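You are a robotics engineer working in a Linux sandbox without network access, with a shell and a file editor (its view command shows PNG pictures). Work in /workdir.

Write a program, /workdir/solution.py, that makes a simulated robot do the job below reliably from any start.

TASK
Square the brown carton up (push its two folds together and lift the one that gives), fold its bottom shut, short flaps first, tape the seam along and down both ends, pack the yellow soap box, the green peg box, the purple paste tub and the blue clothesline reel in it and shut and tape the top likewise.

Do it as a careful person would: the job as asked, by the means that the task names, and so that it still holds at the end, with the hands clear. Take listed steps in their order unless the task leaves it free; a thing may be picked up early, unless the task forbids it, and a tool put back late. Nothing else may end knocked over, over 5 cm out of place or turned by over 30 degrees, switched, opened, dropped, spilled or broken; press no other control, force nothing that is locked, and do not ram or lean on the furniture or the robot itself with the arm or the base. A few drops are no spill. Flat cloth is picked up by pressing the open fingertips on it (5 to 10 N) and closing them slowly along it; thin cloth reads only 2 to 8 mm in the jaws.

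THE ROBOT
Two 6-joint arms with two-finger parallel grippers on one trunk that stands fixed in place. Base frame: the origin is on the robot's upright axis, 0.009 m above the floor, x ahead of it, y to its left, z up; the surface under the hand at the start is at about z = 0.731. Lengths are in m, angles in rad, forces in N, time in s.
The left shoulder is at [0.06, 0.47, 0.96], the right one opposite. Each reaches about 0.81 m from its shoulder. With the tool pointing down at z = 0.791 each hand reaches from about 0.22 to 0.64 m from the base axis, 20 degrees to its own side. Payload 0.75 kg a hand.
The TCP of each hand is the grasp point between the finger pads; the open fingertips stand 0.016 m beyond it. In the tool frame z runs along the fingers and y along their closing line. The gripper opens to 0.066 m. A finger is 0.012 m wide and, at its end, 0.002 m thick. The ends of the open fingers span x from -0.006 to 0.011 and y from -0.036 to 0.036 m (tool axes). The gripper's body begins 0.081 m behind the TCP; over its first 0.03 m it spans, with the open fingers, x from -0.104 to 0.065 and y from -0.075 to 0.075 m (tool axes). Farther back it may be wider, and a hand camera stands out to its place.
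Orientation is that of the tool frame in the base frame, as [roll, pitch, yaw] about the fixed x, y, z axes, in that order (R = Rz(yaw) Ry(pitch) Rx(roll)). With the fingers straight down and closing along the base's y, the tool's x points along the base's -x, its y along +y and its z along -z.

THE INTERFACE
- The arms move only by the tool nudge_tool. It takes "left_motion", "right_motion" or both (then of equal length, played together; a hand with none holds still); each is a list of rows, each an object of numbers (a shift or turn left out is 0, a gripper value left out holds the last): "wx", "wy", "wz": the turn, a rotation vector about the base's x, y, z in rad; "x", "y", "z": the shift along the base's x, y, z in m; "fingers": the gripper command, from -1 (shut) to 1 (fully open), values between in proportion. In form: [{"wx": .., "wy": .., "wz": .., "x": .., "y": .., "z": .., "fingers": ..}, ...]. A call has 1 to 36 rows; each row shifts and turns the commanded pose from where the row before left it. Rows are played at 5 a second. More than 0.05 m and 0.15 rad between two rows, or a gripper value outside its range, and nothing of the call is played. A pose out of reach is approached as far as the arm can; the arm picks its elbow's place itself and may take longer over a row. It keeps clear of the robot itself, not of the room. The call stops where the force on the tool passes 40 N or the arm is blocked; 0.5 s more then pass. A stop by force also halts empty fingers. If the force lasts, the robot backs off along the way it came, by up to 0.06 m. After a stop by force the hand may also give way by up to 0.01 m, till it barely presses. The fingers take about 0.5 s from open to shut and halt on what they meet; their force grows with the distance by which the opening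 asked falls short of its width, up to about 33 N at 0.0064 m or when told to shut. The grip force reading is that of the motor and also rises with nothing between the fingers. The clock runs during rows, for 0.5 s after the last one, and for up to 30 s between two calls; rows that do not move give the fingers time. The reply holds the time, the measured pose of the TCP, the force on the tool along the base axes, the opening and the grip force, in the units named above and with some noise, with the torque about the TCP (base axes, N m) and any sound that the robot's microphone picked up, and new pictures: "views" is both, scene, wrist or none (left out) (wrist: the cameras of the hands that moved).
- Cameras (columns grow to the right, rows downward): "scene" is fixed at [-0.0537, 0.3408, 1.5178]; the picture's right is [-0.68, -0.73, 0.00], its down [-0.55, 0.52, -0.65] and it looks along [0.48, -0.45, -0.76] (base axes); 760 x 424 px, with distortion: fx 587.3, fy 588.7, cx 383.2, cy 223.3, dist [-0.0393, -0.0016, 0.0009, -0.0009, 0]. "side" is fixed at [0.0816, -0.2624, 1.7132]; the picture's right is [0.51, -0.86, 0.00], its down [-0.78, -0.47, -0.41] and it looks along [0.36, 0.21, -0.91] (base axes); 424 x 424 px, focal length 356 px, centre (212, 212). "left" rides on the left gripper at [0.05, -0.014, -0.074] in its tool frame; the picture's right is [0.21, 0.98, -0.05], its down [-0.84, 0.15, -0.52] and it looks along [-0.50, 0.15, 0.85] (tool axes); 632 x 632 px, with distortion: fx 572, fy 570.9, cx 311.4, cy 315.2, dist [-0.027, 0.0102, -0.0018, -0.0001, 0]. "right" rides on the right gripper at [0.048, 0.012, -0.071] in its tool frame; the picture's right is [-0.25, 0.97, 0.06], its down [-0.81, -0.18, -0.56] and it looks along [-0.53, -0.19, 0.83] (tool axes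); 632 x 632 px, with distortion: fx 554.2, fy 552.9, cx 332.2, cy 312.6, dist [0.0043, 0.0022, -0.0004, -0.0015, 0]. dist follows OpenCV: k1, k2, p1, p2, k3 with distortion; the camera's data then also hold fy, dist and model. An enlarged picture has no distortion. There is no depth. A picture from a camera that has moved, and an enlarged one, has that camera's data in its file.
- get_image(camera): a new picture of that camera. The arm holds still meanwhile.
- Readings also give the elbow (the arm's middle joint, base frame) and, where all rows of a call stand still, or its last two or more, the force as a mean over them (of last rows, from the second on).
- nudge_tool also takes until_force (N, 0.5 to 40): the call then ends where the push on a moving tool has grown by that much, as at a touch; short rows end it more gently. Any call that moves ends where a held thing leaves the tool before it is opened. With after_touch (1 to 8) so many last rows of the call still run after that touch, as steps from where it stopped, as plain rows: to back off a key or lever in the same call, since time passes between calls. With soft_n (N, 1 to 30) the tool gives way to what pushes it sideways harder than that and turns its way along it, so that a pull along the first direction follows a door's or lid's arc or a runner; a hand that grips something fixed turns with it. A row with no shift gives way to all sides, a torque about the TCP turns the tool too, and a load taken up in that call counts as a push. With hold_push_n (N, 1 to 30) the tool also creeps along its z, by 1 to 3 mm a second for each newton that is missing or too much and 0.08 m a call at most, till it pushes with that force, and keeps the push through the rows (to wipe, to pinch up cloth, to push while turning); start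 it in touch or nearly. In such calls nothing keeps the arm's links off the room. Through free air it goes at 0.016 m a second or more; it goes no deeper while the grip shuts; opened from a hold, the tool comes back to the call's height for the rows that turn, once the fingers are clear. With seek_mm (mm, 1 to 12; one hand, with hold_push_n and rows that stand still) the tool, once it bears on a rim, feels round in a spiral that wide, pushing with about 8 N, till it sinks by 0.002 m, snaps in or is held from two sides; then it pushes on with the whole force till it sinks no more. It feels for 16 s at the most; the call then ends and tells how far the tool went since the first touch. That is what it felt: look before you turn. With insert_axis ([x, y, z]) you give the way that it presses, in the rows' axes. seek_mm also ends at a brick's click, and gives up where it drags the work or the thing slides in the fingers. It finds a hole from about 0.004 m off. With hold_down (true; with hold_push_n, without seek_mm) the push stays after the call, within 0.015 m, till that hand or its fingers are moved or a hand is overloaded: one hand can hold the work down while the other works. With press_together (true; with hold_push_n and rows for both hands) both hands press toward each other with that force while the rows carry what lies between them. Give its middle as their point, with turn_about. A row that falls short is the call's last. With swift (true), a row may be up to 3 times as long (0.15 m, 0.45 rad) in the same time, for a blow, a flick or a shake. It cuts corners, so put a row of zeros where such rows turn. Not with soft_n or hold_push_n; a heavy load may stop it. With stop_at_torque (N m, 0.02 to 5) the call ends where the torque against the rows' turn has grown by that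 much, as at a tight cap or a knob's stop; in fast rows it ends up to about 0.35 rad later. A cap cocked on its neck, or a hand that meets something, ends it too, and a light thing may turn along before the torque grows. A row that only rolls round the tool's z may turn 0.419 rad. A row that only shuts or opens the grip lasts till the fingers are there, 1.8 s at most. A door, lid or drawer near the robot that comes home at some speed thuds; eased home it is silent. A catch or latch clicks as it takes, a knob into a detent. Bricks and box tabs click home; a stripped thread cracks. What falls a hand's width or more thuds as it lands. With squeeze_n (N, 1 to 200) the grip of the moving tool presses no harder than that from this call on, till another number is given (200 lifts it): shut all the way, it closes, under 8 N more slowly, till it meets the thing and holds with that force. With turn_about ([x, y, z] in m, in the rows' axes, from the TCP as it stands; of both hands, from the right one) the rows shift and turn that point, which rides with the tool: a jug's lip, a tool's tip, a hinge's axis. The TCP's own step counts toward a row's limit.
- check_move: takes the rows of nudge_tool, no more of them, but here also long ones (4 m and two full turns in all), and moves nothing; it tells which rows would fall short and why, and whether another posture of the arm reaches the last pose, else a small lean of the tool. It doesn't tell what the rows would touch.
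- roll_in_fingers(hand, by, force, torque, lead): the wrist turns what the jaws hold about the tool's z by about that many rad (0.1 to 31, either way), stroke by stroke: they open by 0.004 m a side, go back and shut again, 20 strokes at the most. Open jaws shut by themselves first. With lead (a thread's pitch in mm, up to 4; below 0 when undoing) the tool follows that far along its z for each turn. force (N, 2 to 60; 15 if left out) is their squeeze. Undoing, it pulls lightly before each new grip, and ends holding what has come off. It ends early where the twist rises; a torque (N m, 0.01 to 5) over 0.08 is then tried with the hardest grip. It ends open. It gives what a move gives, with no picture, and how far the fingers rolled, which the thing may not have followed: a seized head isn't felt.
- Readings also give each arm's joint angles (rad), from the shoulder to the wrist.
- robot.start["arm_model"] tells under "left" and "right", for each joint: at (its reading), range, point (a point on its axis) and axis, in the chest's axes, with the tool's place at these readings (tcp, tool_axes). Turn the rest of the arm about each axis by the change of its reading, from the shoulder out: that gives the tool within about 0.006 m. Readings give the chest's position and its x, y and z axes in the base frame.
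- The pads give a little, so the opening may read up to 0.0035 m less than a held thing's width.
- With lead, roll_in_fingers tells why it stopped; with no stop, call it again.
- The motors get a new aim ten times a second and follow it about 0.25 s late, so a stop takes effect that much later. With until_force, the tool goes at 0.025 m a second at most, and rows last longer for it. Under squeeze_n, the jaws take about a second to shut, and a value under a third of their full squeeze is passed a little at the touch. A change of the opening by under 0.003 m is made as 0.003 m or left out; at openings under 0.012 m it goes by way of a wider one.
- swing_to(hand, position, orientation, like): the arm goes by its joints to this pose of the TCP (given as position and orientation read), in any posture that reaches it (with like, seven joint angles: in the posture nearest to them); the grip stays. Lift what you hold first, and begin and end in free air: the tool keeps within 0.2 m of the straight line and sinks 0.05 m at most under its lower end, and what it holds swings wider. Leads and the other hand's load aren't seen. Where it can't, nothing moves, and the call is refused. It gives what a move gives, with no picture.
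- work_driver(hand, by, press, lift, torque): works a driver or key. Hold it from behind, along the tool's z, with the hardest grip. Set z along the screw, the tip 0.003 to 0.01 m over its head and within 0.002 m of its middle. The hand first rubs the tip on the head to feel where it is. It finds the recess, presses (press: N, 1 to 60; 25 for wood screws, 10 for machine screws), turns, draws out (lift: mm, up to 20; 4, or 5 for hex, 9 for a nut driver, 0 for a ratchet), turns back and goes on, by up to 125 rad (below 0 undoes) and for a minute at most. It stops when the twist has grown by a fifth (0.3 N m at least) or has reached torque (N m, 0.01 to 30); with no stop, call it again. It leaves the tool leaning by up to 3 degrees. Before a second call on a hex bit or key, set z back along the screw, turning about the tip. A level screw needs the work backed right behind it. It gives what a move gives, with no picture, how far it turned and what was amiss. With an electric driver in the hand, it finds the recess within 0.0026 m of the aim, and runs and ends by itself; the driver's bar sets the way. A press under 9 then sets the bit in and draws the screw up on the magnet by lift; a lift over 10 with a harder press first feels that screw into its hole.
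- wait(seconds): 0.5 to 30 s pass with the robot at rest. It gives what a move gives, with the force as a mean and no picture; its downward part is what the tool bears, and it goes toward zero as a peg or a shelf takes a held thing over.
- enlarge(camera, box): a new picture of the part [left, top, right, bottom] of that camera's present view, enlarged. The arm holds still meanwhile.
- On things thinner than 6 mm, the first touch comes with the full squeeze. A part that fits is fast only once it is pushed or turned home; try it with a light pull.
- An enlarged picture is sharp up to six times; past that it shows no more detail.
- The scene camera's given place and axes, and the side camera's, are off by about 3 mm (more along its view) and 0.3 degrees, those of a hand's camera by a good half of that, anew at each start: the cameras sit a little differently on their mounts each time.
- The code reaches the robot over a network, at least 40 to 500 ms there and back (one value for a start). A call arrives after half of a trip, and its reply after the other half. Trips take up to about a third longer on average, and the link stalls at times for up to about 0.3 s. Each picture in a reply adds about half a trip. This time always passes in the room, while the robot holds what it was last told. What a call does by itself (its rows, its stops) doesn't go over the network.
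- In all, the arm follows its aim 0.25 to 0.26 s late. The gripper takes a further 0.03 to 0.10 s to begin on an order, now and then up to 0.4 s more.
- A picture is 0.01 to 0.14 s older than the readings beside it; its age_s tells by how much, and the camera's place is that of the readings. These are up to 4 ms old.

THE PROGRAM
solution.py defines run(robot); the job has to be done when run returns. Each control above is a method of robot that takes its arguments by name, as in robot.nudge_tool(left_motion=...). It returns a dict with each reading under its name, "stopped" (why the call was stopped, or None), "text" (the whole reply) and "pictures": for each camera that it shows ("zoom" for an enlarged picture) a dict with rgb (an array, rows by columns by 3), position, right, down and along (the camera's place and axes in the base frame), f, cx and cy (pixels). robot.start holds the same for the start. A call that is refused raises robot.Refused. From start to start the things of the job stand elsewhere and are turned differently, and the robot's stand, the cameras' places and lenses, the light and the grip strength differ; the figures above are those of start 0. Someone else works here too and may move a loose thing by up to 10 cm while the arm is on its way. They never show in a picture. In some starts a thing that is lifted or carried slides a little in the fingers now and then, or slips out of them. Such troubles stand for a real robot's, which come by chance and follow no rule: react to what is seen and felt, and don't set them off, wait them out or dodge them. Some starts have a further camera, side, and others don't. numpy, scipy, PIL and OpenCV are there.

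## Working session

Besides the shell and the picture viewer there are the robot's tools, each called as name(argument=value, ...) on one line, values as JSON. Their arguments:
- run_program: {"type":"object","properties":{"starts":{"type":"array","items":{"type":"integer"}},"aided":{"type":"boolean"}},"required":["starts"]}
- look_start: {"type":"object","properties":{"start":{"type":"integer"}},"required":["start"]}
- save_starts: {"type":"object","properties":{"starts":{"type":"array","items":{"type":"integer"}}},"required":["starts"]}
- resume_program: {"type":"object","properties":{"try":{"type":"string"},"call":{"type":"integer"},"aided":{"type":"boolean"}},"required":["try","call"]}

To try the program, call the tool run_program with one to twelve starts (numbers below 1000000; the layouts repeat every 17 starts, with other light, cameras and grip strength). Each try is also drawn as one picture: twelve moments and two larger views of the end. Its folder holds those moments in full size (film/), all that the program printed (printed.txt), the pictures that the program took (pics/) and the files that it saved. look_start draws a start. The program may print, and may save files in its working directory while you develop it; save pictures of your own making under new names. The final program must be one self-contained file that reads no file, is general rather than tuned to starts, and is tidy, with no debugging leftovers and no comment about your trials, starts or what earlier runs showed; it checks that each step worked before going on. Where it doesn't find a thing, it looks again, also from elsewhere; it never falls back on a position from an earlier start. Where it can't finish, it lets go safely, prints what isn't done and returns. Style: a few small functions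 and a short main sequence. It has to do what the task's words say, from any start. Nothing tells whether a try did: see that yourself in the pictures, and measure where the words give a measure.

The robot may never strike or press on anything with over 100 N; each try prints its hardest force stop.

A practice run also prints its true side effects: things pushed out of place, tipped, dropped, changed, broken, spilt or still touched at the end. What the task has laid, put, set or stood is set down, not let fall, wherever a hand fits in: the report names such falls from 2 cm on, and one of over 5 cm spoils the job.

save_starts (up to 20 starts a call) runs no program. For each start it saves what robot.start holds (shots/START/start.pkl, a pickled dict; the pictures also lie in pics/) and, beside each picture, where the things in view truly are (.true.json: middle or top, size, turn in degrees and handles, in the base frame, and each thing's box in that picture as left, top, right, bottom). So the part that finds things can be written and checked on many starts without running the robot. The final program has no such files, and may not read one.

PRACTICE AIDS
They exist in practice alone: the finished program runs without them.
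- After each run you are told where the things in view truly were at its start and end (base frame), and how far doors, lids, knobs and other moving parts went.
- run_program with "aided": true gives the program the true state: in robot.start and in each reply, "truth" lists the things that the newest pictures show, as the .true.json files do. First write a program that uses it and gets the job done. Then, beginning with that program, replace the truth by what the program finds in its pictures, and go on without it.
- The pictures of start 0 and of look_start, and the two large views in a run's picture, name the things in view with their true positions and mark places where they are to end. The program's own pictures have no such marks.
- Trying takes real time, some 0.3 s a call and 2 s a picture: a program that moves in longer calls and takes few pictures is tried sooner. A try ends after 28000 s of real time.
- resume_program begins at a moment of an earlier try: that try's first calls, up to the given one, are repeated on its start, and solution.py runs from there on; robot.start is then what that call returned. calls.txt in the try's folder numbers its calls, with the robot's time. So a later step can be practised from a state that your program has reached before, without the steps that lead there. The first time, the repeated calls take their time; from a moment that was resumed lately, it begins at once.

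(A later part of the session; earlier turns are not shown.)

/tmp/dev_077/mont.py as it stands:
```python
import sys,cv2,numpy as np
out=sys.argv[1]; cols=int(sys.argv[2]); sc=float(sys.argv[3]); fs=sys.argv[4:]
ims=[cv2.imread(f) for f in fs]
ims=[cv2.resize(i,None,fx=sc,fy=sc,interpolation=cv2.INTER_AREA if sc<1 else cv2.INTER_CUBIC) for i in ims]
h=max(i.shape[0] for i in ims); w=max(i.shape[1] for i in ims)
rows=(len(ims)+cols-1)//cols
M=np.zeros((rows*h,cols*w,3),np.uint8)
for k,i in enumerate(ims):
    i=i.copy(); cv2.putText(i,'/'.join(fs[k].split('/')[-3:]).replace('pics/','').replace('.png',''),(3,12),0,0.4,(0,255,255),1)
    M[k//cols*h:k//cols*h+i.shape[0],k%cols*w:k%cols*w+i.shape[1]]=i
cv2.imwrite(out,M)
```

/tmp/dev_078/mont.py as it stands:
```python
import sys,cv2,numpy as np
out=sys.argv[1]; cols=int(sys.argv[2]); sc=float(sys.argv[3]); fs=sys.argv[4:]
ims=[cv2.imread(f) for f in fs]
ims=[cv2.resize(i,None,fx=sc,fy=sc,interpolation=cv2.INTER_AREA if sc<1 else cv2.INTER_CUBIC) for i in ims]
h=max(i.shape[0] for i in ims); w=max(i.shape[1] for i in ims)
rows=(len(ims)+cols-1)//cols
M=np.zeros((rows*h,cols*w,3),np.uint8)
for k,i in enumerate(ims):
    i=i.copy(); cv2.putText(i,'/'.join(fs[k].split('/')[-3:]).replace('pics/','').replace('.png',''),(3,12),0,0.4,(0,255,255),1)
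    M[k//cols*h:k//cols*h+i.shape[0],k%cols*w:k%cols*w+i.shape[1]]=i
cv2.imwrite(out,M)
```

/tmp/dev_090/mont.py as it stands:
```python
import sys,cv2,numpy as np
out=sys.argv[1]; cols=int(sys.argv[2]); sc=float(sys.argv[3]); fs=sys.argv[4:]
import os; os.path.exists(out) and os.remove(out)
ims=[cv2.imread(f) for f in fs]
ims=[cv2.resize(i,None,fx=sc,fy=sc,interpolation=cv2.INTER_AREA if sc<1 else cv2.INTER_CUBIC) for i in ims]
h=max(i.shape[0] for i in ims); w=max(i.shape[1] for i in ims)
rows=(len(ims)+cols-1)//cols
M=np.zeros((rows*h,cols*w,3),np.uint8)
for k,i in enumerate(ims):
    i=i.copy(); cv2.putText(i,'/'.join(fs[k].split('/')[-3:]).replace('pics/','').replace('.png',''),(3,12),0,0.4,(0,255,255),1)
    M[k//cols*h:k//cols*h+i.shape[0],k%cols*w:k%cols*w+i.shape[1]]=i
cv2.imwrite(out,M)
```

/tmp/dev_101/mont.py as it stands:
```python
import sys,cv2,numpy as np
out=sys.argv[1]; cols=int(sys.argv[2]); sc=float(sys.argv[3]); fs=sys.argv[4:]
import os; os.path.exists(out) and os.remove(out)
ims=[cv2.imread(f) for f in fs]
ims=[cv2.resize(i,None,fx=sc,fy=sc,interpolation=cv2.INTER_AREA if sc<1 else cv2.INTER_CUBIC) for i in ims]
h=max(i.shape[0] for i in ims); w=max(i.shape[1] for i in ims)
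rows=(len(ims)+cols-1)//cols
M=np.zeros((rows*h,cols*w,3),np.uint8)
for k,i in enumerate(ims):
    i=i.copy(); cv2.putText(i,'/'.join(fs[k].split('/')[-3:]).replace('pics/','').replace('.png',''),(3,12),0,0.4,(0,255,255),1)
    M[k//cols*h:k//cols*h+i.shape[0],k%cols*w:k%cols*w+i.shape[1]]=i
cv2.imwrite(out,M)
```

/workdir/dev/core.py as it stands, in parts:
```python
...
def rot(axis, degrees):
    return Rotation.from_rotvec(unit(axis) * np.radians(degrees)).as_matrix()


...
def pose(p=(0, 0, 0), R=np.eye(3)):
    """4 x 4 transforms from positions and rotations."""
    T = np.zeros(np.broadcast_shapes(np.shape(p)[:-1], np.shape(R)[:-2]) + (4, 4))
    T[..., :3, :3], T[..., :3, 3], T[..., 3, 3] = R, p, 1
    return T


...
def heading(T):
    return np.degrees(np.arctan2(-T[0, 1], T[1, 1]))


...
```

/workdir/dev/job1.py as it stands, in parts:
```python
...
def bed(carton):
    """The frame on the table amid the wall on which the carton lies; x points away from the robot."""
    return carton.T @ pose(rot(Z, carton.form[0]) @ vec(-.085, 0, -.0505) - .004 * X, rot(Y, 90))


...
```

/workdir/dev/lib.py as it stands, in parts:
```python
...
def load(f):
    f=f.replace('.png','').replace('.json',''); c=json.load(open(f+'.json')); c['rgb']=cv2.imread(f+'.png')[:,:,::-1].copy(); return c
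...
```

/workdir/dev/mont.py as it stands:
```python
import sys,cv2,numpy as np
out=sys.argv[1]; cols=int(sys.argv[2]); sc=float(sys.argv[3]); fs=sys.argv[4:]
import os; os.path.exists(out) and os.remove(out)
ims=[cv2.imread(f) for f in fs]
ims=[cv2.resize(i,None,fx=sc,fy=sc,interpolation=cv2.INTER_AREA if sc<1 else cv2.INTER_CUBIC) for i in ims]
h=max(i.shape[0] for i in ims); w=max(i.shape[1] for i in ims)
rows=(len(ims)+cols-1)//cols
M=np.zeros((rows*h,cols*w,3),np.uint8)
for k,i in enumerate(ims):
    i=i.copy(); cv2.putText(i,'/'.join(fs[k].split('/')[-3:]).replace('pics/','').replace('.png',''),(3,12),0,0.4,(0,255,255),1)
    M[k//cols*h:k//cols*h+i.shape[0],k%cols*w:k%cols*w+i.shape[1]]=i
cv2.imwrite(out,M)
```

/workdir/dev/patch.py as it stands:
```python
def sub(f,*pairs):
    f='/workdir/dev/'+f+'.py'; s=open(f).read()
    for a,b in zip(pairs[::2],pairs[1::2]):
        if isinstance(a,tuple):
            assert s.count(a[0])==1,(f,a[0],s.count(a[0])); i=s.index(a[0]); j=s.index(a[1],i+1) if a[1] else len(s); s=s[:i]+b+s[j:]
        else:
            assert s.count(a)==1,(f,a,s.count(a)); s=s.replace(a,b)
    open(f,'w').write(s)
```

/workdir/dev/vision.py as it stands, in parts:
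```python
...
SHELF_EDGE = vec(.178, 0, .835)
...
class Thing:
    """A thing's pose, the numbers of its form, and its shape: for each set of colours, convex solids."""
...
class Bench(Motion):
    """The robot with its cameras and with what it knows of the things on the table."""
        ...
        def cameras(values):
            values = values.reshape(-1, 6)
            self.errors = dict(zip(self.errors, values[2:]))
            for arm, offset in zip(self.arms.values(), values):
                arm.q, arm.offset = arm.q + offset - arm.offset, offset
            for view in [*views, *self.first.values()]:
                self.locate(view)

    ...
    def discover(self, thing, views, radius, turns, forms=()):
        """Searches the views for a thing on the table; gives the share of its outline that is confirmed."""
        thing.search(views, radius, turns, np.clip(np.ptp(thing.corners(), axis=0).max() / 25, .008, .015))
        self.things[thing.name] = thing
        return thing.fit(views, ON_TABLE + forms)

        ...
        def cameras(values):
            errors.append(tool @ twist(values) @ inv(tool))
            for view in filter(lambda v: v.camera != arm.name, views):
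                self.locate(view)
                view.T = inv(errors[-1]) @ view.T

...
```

View /tmp/e1.png

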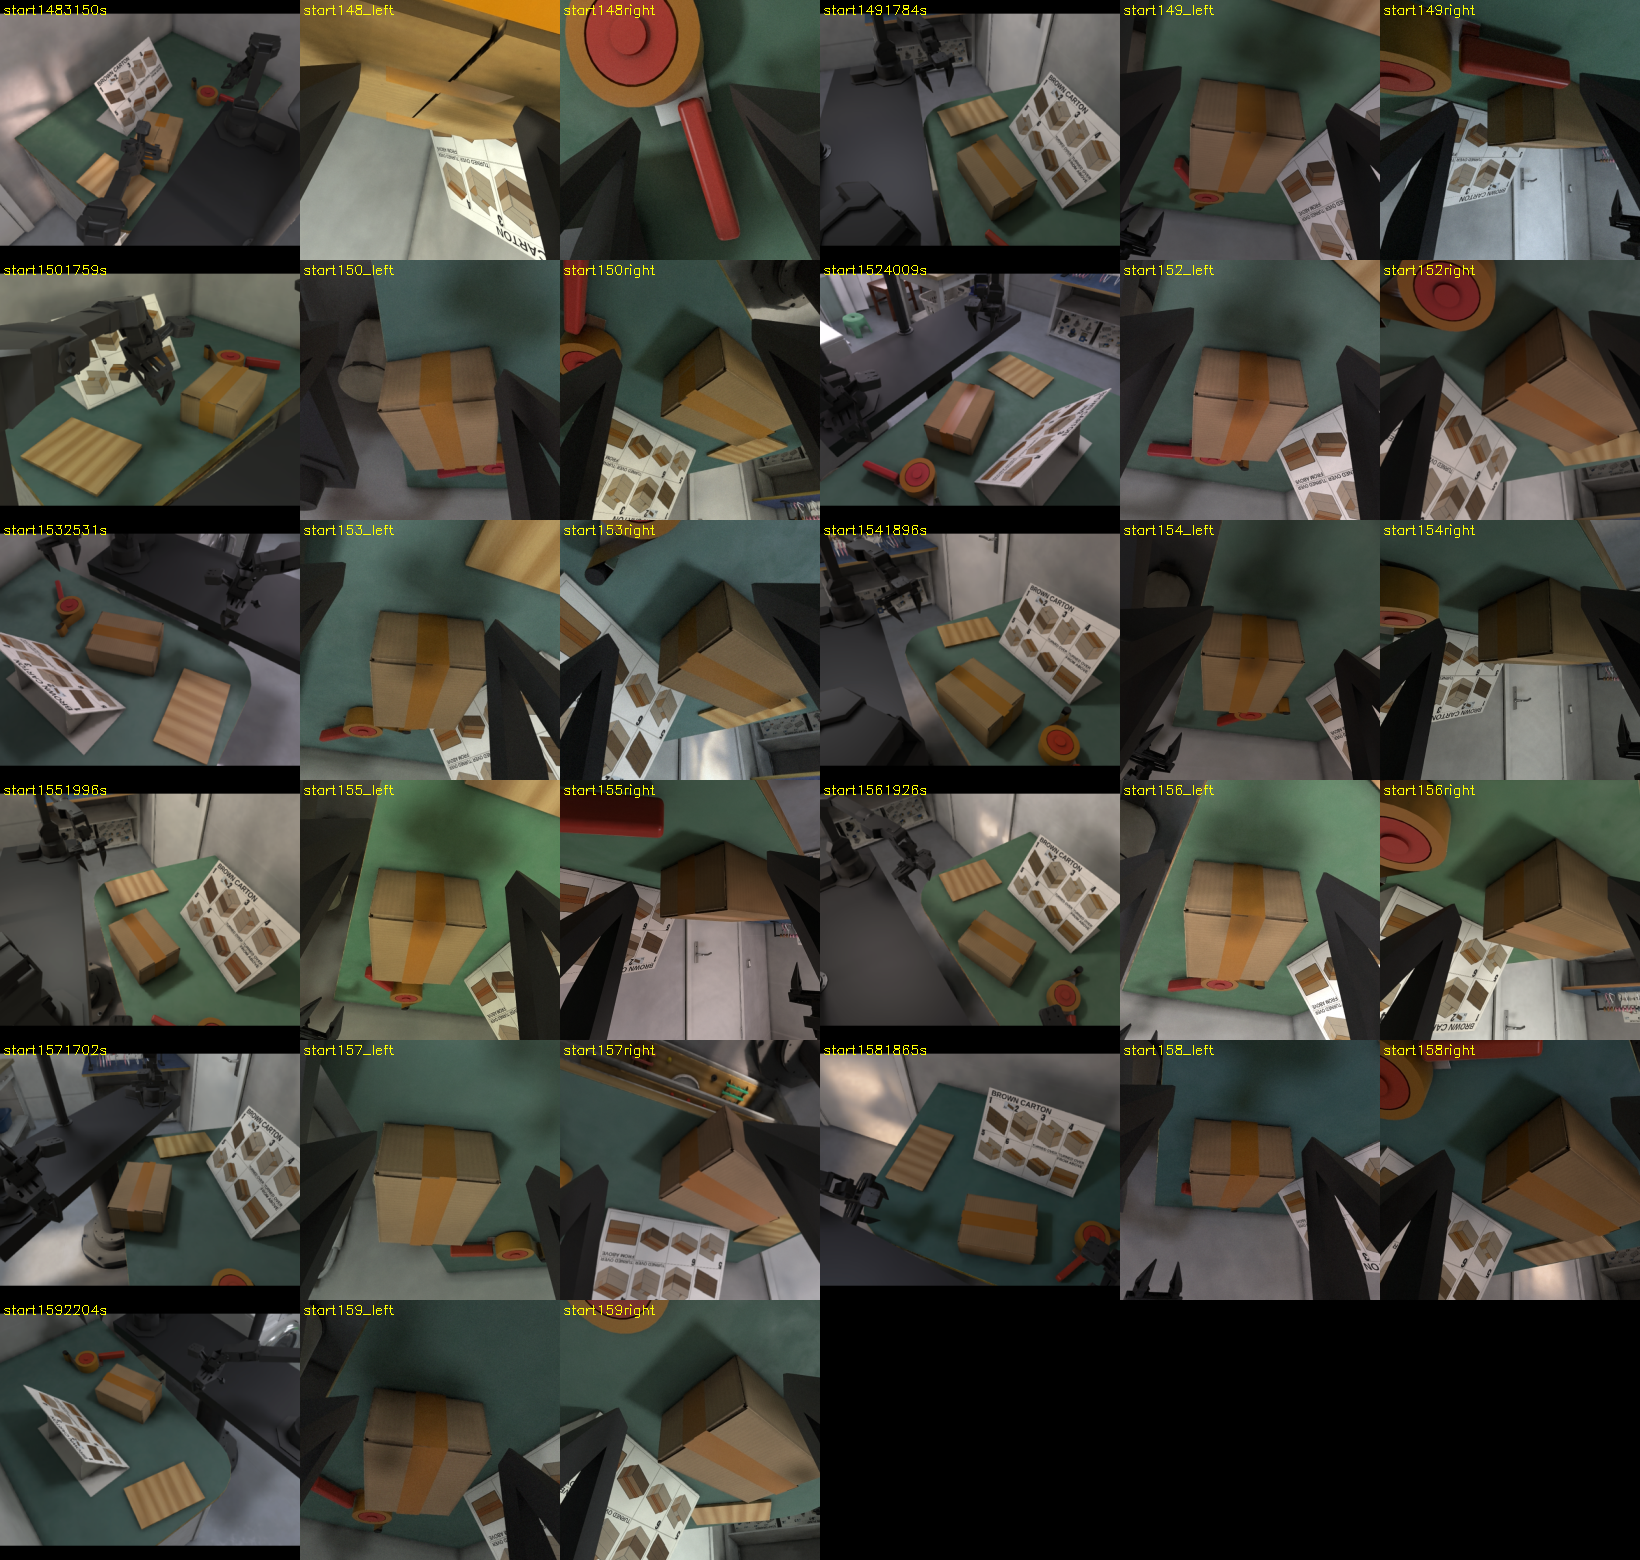

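```bash
cd /workdir/dev && cp job1.py job1_140.py && cp job2.py job2_140.py && cat > p.py <<'E'
from patch import sub
sub('job1', '''def survey(bench):
    """Finds the things of the job, and the errors of the arms and cameras."""
    first = list(bench.first.values())
    carton = Thing('carton', carton_shape, pose(SHELF_EDGE + (.17, -.2, -.088), rot(Y, -90)), (-88, 0, 0, 0, 0, 0))
    bench.discover(carton, first, .25, range(-48, 49, 8))
''', '''def spot_carton(bench, views):
    """Finds the flat carton roughly. The board is of like colour, so the best finds on several parts of the table are compared."""
    def fitted(y):
        carton.T = pose(SHELF_EDGE + (.17, y, -.088), rot(Y, -90))
        bench.discover(carton, views, .25, range(-48, 49, 8))
        return carton.support, carton.T

    carton = Thing('carton', carton_shape, pose(), (-88, 0, 0, 0, 0, 0))
    _, carton.T = max(map(fitted, (-.2, -.3, -.4)), key=lambda seen: seen[0])
    return carton


def survey(bench):
    """Finds the things of the job, and the errors of the arms and cameras."""
    first = list(bench.first.values())
    carton = spot_carton(bench, first)
''')
E
python3 p.py; cat > t70.py <<'E'
import pickle,sys,json,glob,time
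from job3 import *
class R: pass
for n in sys.argv[1:]:
    r=R(); r.start=pickle.load(open(f'../shots/{n}/start.pkl','rb')); b=Bench(r); first=list(b.first.values()); t=time.time()
    c=spot_carton(b,first); F=bed(c); tr=None
    for f in glob.glob(f'../shots/{n}/pics/*.true.json'):
        j=json.load(open(f)); j=j if isinstance(j,list) else next(v for v in j.values() if isinstance(v,list) and v and isinstance(v[0],dict)) if any(isinstance(v,list) and v and isinstance(v[0],dict) for v in j.values()) else []
        for o in j:
            if o.get('name')=='brown carton': tr=o.get('middle')
    print(n,c.support,F[:3,3].round(3),round(heading(F)),tr,round(time.time()-t),flush=True)
E
(OMP_NUM_THREADS=1 python3 t70.py 151 $(ls ../shots | grep -v 151) > /tmp/t70.txt 2>&1 &) ; cd ..; ls runs/140_start148/pics | grep png | sort -n | tail -62 | sed 's/.png//' | tr '\n' ' '; echo; tail -110 runs/140_start148/calls.txt | awk '{printf "%s:%s:%s ",$1,$2,substr($4,1,1)}'
```

```text
1507_zoom 1508_left 1509_right 1510_zoom 1511_zoom 1512_left 1519_zoom 1520_zoom 1521_left 1522_zoom 1523_zoom 1524_left 1525_right 1541_zoom 1542_zoom 1543_left 1544_right 1546_zoom 1547_zoom 1548_left 1549_right 1555_zoom 1556_zoom 1557_left 1558_right 1560_zoom 1561_zoom 1562_left 1565_zoom 1566_zoom 1567_left 1568_right 1576_zoom 1577_zoom 1578_left 1579_right 1582_zoom 1583_zoom 1584_left 1585_right 1586_zoom 1587_zoom 1588_left 1596_zoom 1597_zoom 1598_left 1599_zoom 1600_zoom 1601_left 1602_right 1618_zoom 1619_zoom 1620_left 1621_right 1623_zoom 1624_zoom 1625_left 1626_right 1632_zoom 1633_zoom 1634_left 1635_right 
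```

```bash
cd /workdir; cat /tmp/t70.txt; ps aux | grep python | head
```

```text
151 258 [ 0.377 -0.158  0.74 ] -3 None 3
0 273 [ 0.283 -0.132  0.74 ] -2 None 3
1 192 [ 0.459 -0.075  0.744] -4 None 3
10 462 [ 0.378 -0.138  0.744] 4 None 3
11 442 [ 0.412 -0.233  0.735] -13 None 3
12 222 [ 0.305 -0.291  0.74 ] 7 None 3
13 303 [ 0.333 -0.096  0.743] 10 None 3
14 264 [ 0.42  -0.105  0.74 ] 16 None 3
15 250 [ 0.375 -0.159  0.741] -3 None 3
16 136 [ 0.35  -0.141  0.739] 14 None 3
17 313 [ 0.293 -0.133  0.739] -2 None 3
18 16 [ 0.47  -0.069  0.741] -1 None 3
19 237 [ 0.438 -0.155  0.744] 3 None 3
2 17 [ 0.445 -0.152  0.742] 3 None 3
20 478 [ 0.41  -0.131  0.736] -2 None 3
21 523 [ 0.433 -0.097  0.741] 38 None 3
agent    15646  0.0  0.0   4320  2648 ?        S    10:27   0:00 grep python
```

```bash
cd /workdir; grep -n "^def " dev/job2.py; diff dev/job1.py dev/job1_140.py
```

```text
9:def flap(K, which, angle):
14:def see_carton(bench, *flaps):
22:def check_flaps(bench, *flaps):
30:def find_carton(bench):
46:def push_strokes(K, side):
58:def crease_strokes(K):
66:def turn_strokes(K, side, first=0):
75:def seam_strokes(K):
82:def crease(bench, K):
97:def turn_down(bench, K, hand):
109:def hold_seam(bench, stroke):
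118:def fold_short(bench, K):
132:def fold_shut(bench):
158:def gun_grip(slant=30):
163:def gun_strokes(bench, G, held, spare=0):
181:def gun_poses(K, held, places):
189:def right_end_strokes(K, held):
196:def top_strokes(K, held, first=0):
201:def left_end_strokes(K, held):
210:def steady_strokes(K):
218:def hoist_strokes(G, sign):
231:def topple_strokes(G, side):
244:def hold_gun(bench):
251:def find_gun(bench):
275:def hoist_gun(bench):
302:def topple_gun(bench):
318:def righting_strokes(G):
322:def slide_gun(bench):
335:def right_gun(bench):
353:def grip_handle(bench, T):
365:def take_gun(bench):
385:def lay_gun(bench, stroke, G):
399:def put_gun(bench, G):
405:def roll(bench, normal, force, poses):
436:def trim_gun(bench):
453:def tape_right_end(bench):
466:def tape_seam(bench):
478:def tape_left_end(bench):
494:def tape_tints(K, view):
504:def taped_spots(bench, K):
510:def is_taped(bench):
523:def tape(bench, rest):
544:def raise_strokes(K, site):
559:def clamp_strokes(K, site, side, over=True):
576:def sites(bench, height):
582:def working_costs(bench, K):
591:def turning_costs(bench, K):
597:def stand_up(bench):
636:def tape_bottom(bench):
649:def tape_top(bench):
653:def is_packed(bench, good):
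658:def carry_carton(bench, over):
700:def is_bottom_up(bench):
712:def turn_upright(bench):
723:def keep_in_reach(bench):
16,27d15
< def spot_carton(bench, views):
<     """Finds the flat carton roughly. The board is of like colour, so the best finds on several parts of the table are compared."""
<     def fitted(y):
<         carton.T = pose(SHELF_EDGE + (.17, y, -.088), rot(Y, -90))
<         bench.discover(carton, views, .25, range(-48, 49, 8))
<         return carton.support, carton.T
< 
<     carton = Thing('carton', carton_shape, pose(), (-88, 0, 0, 0, 0, 0))
<     _, carton.T = max(map(fitted, (-.2, -.3, -.4)), key=lambda seen: seen[0])
<     return carton
< 
< 
31c19,20
<     carton = spot_carton(bench, first)
---
>     carton = Thing('carton', carton_shape, pose(SHELF_EDGE + (.17, -.2, -.088), rot(Y, -90)), (-88, 0, 0, 0, 0, 0))
>     bench.discover(carton, first, .25, range(-48, 49, 8))
```

```bash
cd /workdir; sed -n 150,216p dev/job2.py; sed -n 403,543p dev/job2.py
```

```text
    bench.press(dict(right=NONE))
    bench.grip(dict(right=.016))
    bench.move(dict(right=near[1:]), .06)
    hold_seam(bench, hold[5:])


# ---------------------------------------------------------------- taping

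def gun_grip(slant=30):
    """The tool's pose on the gun. The more the fingers slant along the handle, the firmer they hold it."""
    return pose(.048 * X, rot(Y, -slant) @ aim(0, 90, 180)) @ pose(.006 * Z)


def gun_strokes(bench, G, held, spare=0):
    """The fingers come down on the handle and tip the gun up on its nose, first letting it swivel to the slant of `held`."""
    corners, pivot = np.vstack(gun_shape()['red orange yellow']) - .005 * Z, pose(.048 * X)
    inward = unit(vec(*Arm('right').shoulder[:2], G[2, 3]) - G[:3, 3])
    shifts = .15 * G[:3, 0], NONE, .3 * inward, -.25 * inward

    def stroke(slant, turn, shift, way, tip):
        swivel = rot(Y, np.degrees(np.arcsin(held[0, 2])) - slant)
        tips = [*blend(pose(), pose(R=swivel), (0, .5)), *blend(pose(R=swivel), pose(R=rot(rot(Z, way) @ Y, tip)), (0, .3, .6, 1))]
        poses = [pose(shift * (1 - T[2, 2])) @ G @ pivot @ pose(R=rot(Z, turn)) @ T @ inv(pivot) for T in tips]
        poses = [pose((G[2, 3] - .029 + spare * (.3 - T[2, 0]) - place(T, corners)[:, 2].min()) * Z) @ T @ grip
                 for T, grip in zip(poses, blend(gun_grip(slant), held, (0, .5, 1, 1, 1, 1)))]
        cost = abs(slant - 20) / 40 + abs(turn) / 10 + 4 * norm(shift - shifts[0]) + abs(way) / 100 + (72 - tip) / 10
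        cost += 3 * bench.peril(place(poses[-1] @ inv(held), [ROLL]))[0]
        return cost, [pose(.08 * Z) @ poses[0]] + poses + [pose(.04 * Z) @ poses[-1]]
    return [stroke(*numbers) for numbers in product((0, 15, 28), (0, 8, -8, 16, -16), shifts, (0, 40, -40), (72, 55))]


def gun_poses(K, held, places):
    """Tool poses from the roller's place on the carton and the gun's elevation and swing."""
    def tool(y, z, elevation, swing=0):
        R = rot(Z, swing) @ rot(X, elevation) @ np.transpose([-Y, Z, -X])
        return K @ pose((0, y, z), R) @ pose(-ROLLER) @ held
    return [tool(*numbers) for numbers in places]


def right_end_strokes(K, held):
    def stroke(e):
        dabs = ((-.156, -.028, e), (-.13, -.04, e), (-.152, .002, e), (-.13, -.009, e), (-.152, 0, e))
        return gun_poses(K, held, [(-.17, .04, 105), *dabs, (-.145, .034, e), (-.11, .036, 100)])
    return [((130 - e) / 10, stroke(e)) for e in (130, 120, 108)]


def top_strokes(K, held, first=0):
    way = [(-.1, .034), (-.1, .018)] + [(y, .0145) for y in np.linspace(-.075, .106, 8)]
    return [(abs(e - 91) / 6, gun_poses(K, held, [(y, z, e) for y, z in way[first:]])) for e in (91, 84, 98, 76)]


def left_end_strokes(K, held):
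    def stroke(e, swing):
        first = np.interp(e, (21, 35), (-.015, -.01))
        way = ((.125, .028, 68), (.146, .024, 48), (.147, first + .001, e + 10), (.13, first, e), (.13, -.032, e), (.13, -.048, e + 4),
               (.146, -.046, e + 14), (.135, -.046, 58), (.16, -.045, 58), (.15, .06, 75))
        return gun_poses(K, held, [(*numbers, swing) for numbers in way])
    return [((e - 5) / 10 + swing / 1.5, stroke(e, swing)) for e, swing in product((5, 10, 15, 21, 28, 35), (0, 3, 6))]


def steady_strokes(K):
    """One left finger presses on the far flap, as near to the carton's middle as the gun's way allows."""
    def stroke(spot, R):
        return [K @ tip_at((*spot, z) - .033 * R[:, 1], R) for z in (.03, .004)]
    return [(25 * spot[1] + abs(down - 25) / 20, stroke(spot, aim(turn - 90, down, roll))) for spot, turn, down, roll in product(
        ((.055, .02), (.065, .04), (.068, .065), (.068, .095)), (-8, -19, -30), (16, 25, 35), (-120, -105))]



def roll(bench, normal, force, poses):
    """Leads the roller through the poses on a face; gives at how many of them tape was heard to unroll.

    While none is heard, it presses harder. On a wall the gun may twist down in the jaws, which prises them open
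    and lets it swivel; the wrist makes up for both.
    """
    def twisted():
        return np.clip((bench.width('right') - .0218) / .00025, 0, 16) * norm(normal[:2])

    arm, sunk, laid = bench.arms['right'], 0, []
    for T in poses:
        bench.heard, spot, sway = '', place(T, arm.push_at), T[:3, :3] @ np.cross(Z, arm.push_at)
        due = not laid or norm(spot - laid[-1]) > .024
        for _ in range(8):
            turn = twisted()
            righting = pose(R=rot(Z, np.copysign(turn, sway[2])) @ rot(np.cross(arm.push_at, Z), .25 * turn))
            bench.follow(dict(right=[pose(sunk * normal) @ T @ righting]), 3, .04, force * normal)
            give, short = normal @ arm.give() @ normal, bench.lag('right') @ normal
            slack = np.radians(twisted() - turn) * abs(sway @ normal)
            print(f'{force + short / give:.0f}N{(sunk - short - slack) * 1e3:.0f}t{twisted():.0f}', end=' ')  # dev
            if 'rip' in bench.heard or not due or short > 1.9 * give or turn > 15 or sunk - short - slack > .014:
                sunk -= max(short - .15 * force * give, 0)
                if twisted() < turn + 3:
                    break
            else:
                sunk += np.clip(give - short, .002, .011) - slack
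        laid += [spot] * ('rip' in bench.heard)
        bench.rolled(T is poses[-1])  # dev
    return len(laid)


def trim_gun(bench):
    """Sees how the gun hangs in the fingers. If it has swivelled, a looser grip lets it swing back."""
    held, here = hold_gun(bench), bench.tool('right')
    if place(held, .01 * Z)[2] > -.003:
        raise Failed('the gun has slid in the fingers')
    if held[0, 2] > gun_grip(40)[0, 2]:
        G = pose(.01 * Z) @ here @ inv(held)
        stroke = bench.onward('right', [(abs(turn) / 10, [G @ pose(.045 * Z, rot(Z, turn)) @ gun_grip(6), G @ gun_grip()])
                                        for turn in (0, 12, -12)])
        bench.move(dict(right=stroke[:1]))
        for squeeze in (12, 200):
            bench.grip(dict(right=0), squeeze_n=squeeze)
        bench.move(dict(right=stroke[1:]))
        held = hold_gun(bench)
    return held


def tape_right_end(bench):
    """Dabs the tape on the right end, low down and near the top."""
    held, K = trim_gun(bench), see_carton(bench)
    if held[0, 2] < gun_grip(10)[0, 2]:
        raise Failed('the gun has swung round in the fingers')
    end = bench.onward('right', right_end_strokes(K, held))
    bench.move(dict(right=end[:2]))
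    for on, off in (end[2:4], end[4:6]):
        roll(bench, K[:3, 1], 4.5, [on])
        bench.move(dict(right=[off]), .05, push=dict(right=NONE))
    bench.move(dict(right=end[6:]), .06)


def tape_seam(bench):
    """Runs the gun along the seam; the left hand leaves it once the tape holds the flaps."""
    K = see_carton(bench)
    top = bench.onward('right', top_strokes(K, hold_gun(bench)))
    bench.follow(dict(right=top[:1] * 2), 3)
    if roll(bench, -Z, 8, top[1:5]) < 2:
        raise Failed('the tape does not stick')
    bench.leave('left', K, (0, 0, .04), (.12, .15, .1))
    roll(bench, -Z, 8, bench.onward('right', top_strokes(see_carton(bench), hold_gun(bench), 5)))
    bench.leave('right', K, .015 * Z)


def tape_left_end(bench):
    """Runs the gun down the left end while the left hand steadies the carton, and cuts the tape."""
    held, K = trim_gun(bench), see_carton(bench)
    end = bench.onward('right', left_end_strokes(K, held))
    bench.move(dict(right=end[:2]), .06)
    bench.follow(dict(right=end[2:3] * 2), 2, .05)
    steady = bench.go('left', steady_strokes(K), .066, enough=.02, other=bench.swept('right', end[3:7]))
    bench.follow(dict(left=steady[1:]), 3)
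    bench.press(dict(left=bench.arms['left'].push - 19 * Z))
    roll(bench, -K[:3, 1], 2.5, end[3:4])
    roll(bench, -K[:3, 1], 4.5, end[3:6])
    bench.move(dict(right=end[6:7]), .05, push=dict(right=NONE))
    bench.leave('left', K, (0, 0, .04), (.12, .15, .1))
    bench.move(dict(right=end[7:]), .06)


def tape_tints(K, view):
    """How much more orange than the card at either side each spot is, along the seam and down both ends."""
    spots = [(vec(0, y, .002), Z) for y in np.linspace(-.108, .108, 19)]
    spots += [(vec(0, .122 * side, z), side * Y) for side, z in product((-1, 1), (-.013, -.024, -.034))]
    uv = view.project(place(K, [[spot + x * X for x in (-.05, -.012, .012, .05)] for spot, _ in spots]))
    orange, eye = sample(ndimage.uniform_filter(view.chroma @ (.5, -.85), 5), uv), place(inv(K), view.T[:3, 3])
    seen = (orange > .2).all(1) & [unit(eye - spot) @ normal > .2 for spot, normal in spots]
    return orange @ (-.5, .5, .5, -.5) * seen


def taped_spots(bench, K):
    seen = np.max([tape_tints(K, view) for view in bench.views(bench.things['carton'])], 0) > .14  # dev
    print('   taped', seen.mean().round(2)); return seen  # dev
    return np.max([tape_tints(K, view) for view in bench.views(bench.things['carton'])], 0) > .14


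def is_taped(bench):
    """Looks at both ends, from more places if need be, till tape has been seen at every spot."""
    carton, taped = bench.things['carton'], False
    for more, down in ((0, 40), (-30, 25), (30, 52)):
        for hand, turn in (('right', 40), ('left', 0)):
            end = Thing('end', partial(box_shape, 'orange'), carton.T @ pose((0, .13 * bench.arms[hand].side, -.05)), (.1, .002, .05))
            bench.watch(hand, end, turn + more, down=down, distance=.35)
        taped |= taped_spots(bench, see_carton(bench, 90, 90, 90))
        if taped.all():
            return True
    return False


def tape(bench, rest):
    """Tapes the upper seam unless an earlier attempt has done so, and lays the gun at `rest`."""
    if bench.arms['left'].holds_seam or not is_taped(bench):
        keep_in_reach(bench)
        if not bench.arms['left'].holds_seam:
            hold_seam(bench, bench.go('left', seam_strokes(see_carton(bench)), .066)[1:])
        take_gun(bench)
        K, held = bench.things['carton'].T, gun_grip(34)
        bench.go('right', [(a + b, end + top) for (a, end), (b, top) in product(right_end_strokes(K, held), top_strokes(K, held))])
        tape_right_end(bench)
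        tape_seam(bench)
        tape_left_end(bench)
    else:
        take_gun(bench)
    put_gun(bench, rest)
    if not is_taped(bench):
        raise Failed('the tape has a gap')


# ---------------------------------------------------------------- standing the carton up and turning it over
```

```bash
cd /workdir; ls runs/140_start148/pics | tail -60 | tr '\n' ' '; sed -n 1525,1556p runs/140_start148/calls.txt | cut -c1-260
```

```text
930_left.json 930_left.png 937_zoom.json 937_zoom.png 938_zoom.json 938_zoom.png 939_left.json 939_left.png 940_zoom.json 940_zoom.png 941_zoom.json 941_zoom.png 942_left.json 942_left.png 943_right.json 943_right.png 961_zoom.json 961_zoom.png 962_zoom.json 962_zoom.png 963_left.json 963_left.png 964_right.json 964_right.png 966_zoom.json 966_zoom.png 967_zoom.json 967_zoom.png 968_left.json 968_left.png 969_right.json 969_right.png 976_zoom.json 976_zoom.png 977_zoom.json 977_zoom.png 978_left.json 978_left.png 979_right.json 979_right.png 981_zoom.json 981_zoom.png 982_zoom.json 982_zoom.png 983_left.json 983_left.png 986_zoom.json 986_zoom.png 987_zoom.json 987_zoom.png 988_left.json 988_left.png 989_right.json 989_right.png 997_zoom.json 997_zoom.png 998_zoom.json 998_zoom.png 999_left.json 999_left.png 1525 3052.9 s nudge_tool
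1526 3054.8 s nudge_tool
1527 3056.5 s nudge_tool
1528 3057.6 s nudge_tool
1529 3059.0 s nudge_tool
1530 3062.7 s nudge_tool
1531 3063.1 s enlarge
1532 3063.7 s enlarge
1533 3064.3 s get_image
1534 3065.3 s enlarge
1535 3065.9 s enlarge
1536 3066.5 s get_image
1537 3067.1 s get_image
1538 3076.4 s nudge_tool
1539 3077.5 s nudge_tool
1540 3079.0 s nudge_tool
1541 3080.1 s nudge_tool
1542 3081.2 s nudge_tool
1543 3082.3 s nudge_tool
1544 3083.3 s nudge_tool
1545 3085.2 s nudge_tool
1546 3086.9 s nudge_tool
1547 3088.2 s nudge_tool
1548 3089.8 s nudge_tool
1549 3090.9 s nudge_tool
1550 3092.7 s nudge_tool
1551 3094.2 s nudge_tool
1552 3094.6 s enlarge
1553 3095.2 s enlarge
1554 3095.8 s get_image
1555 3096.4 s get_image
1556 3113.4 s nudge_tool
```

```bash
cd /workdir; P=runs/140_start148/pics; ls $P | grep png | awk -F_ '$1>=1584 && $1<=1624' | sort -n | tr '\n' ' '; python3 dev/mont.py /tmp/m1.png 4 0.75 $(ls $P | grep png | awk -F_ '$1>=1596 && $1<=1607' | sort -n | sed "s|^|$P/|")
```

```text
1584_left.png 1585_right.png 1586_zoom.png 1587_zoom.png 1588_left.png 1596_zoom.png 1597_zoom.png 1598_left.png 1599_zoom.png 1600_zoom.png 1601_left.png 1602_right.png 1618_zoom.png 1619_zoom.png 1620_left.png 1621_right.png 1623_zoom.png 1624_zoom.png 
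```

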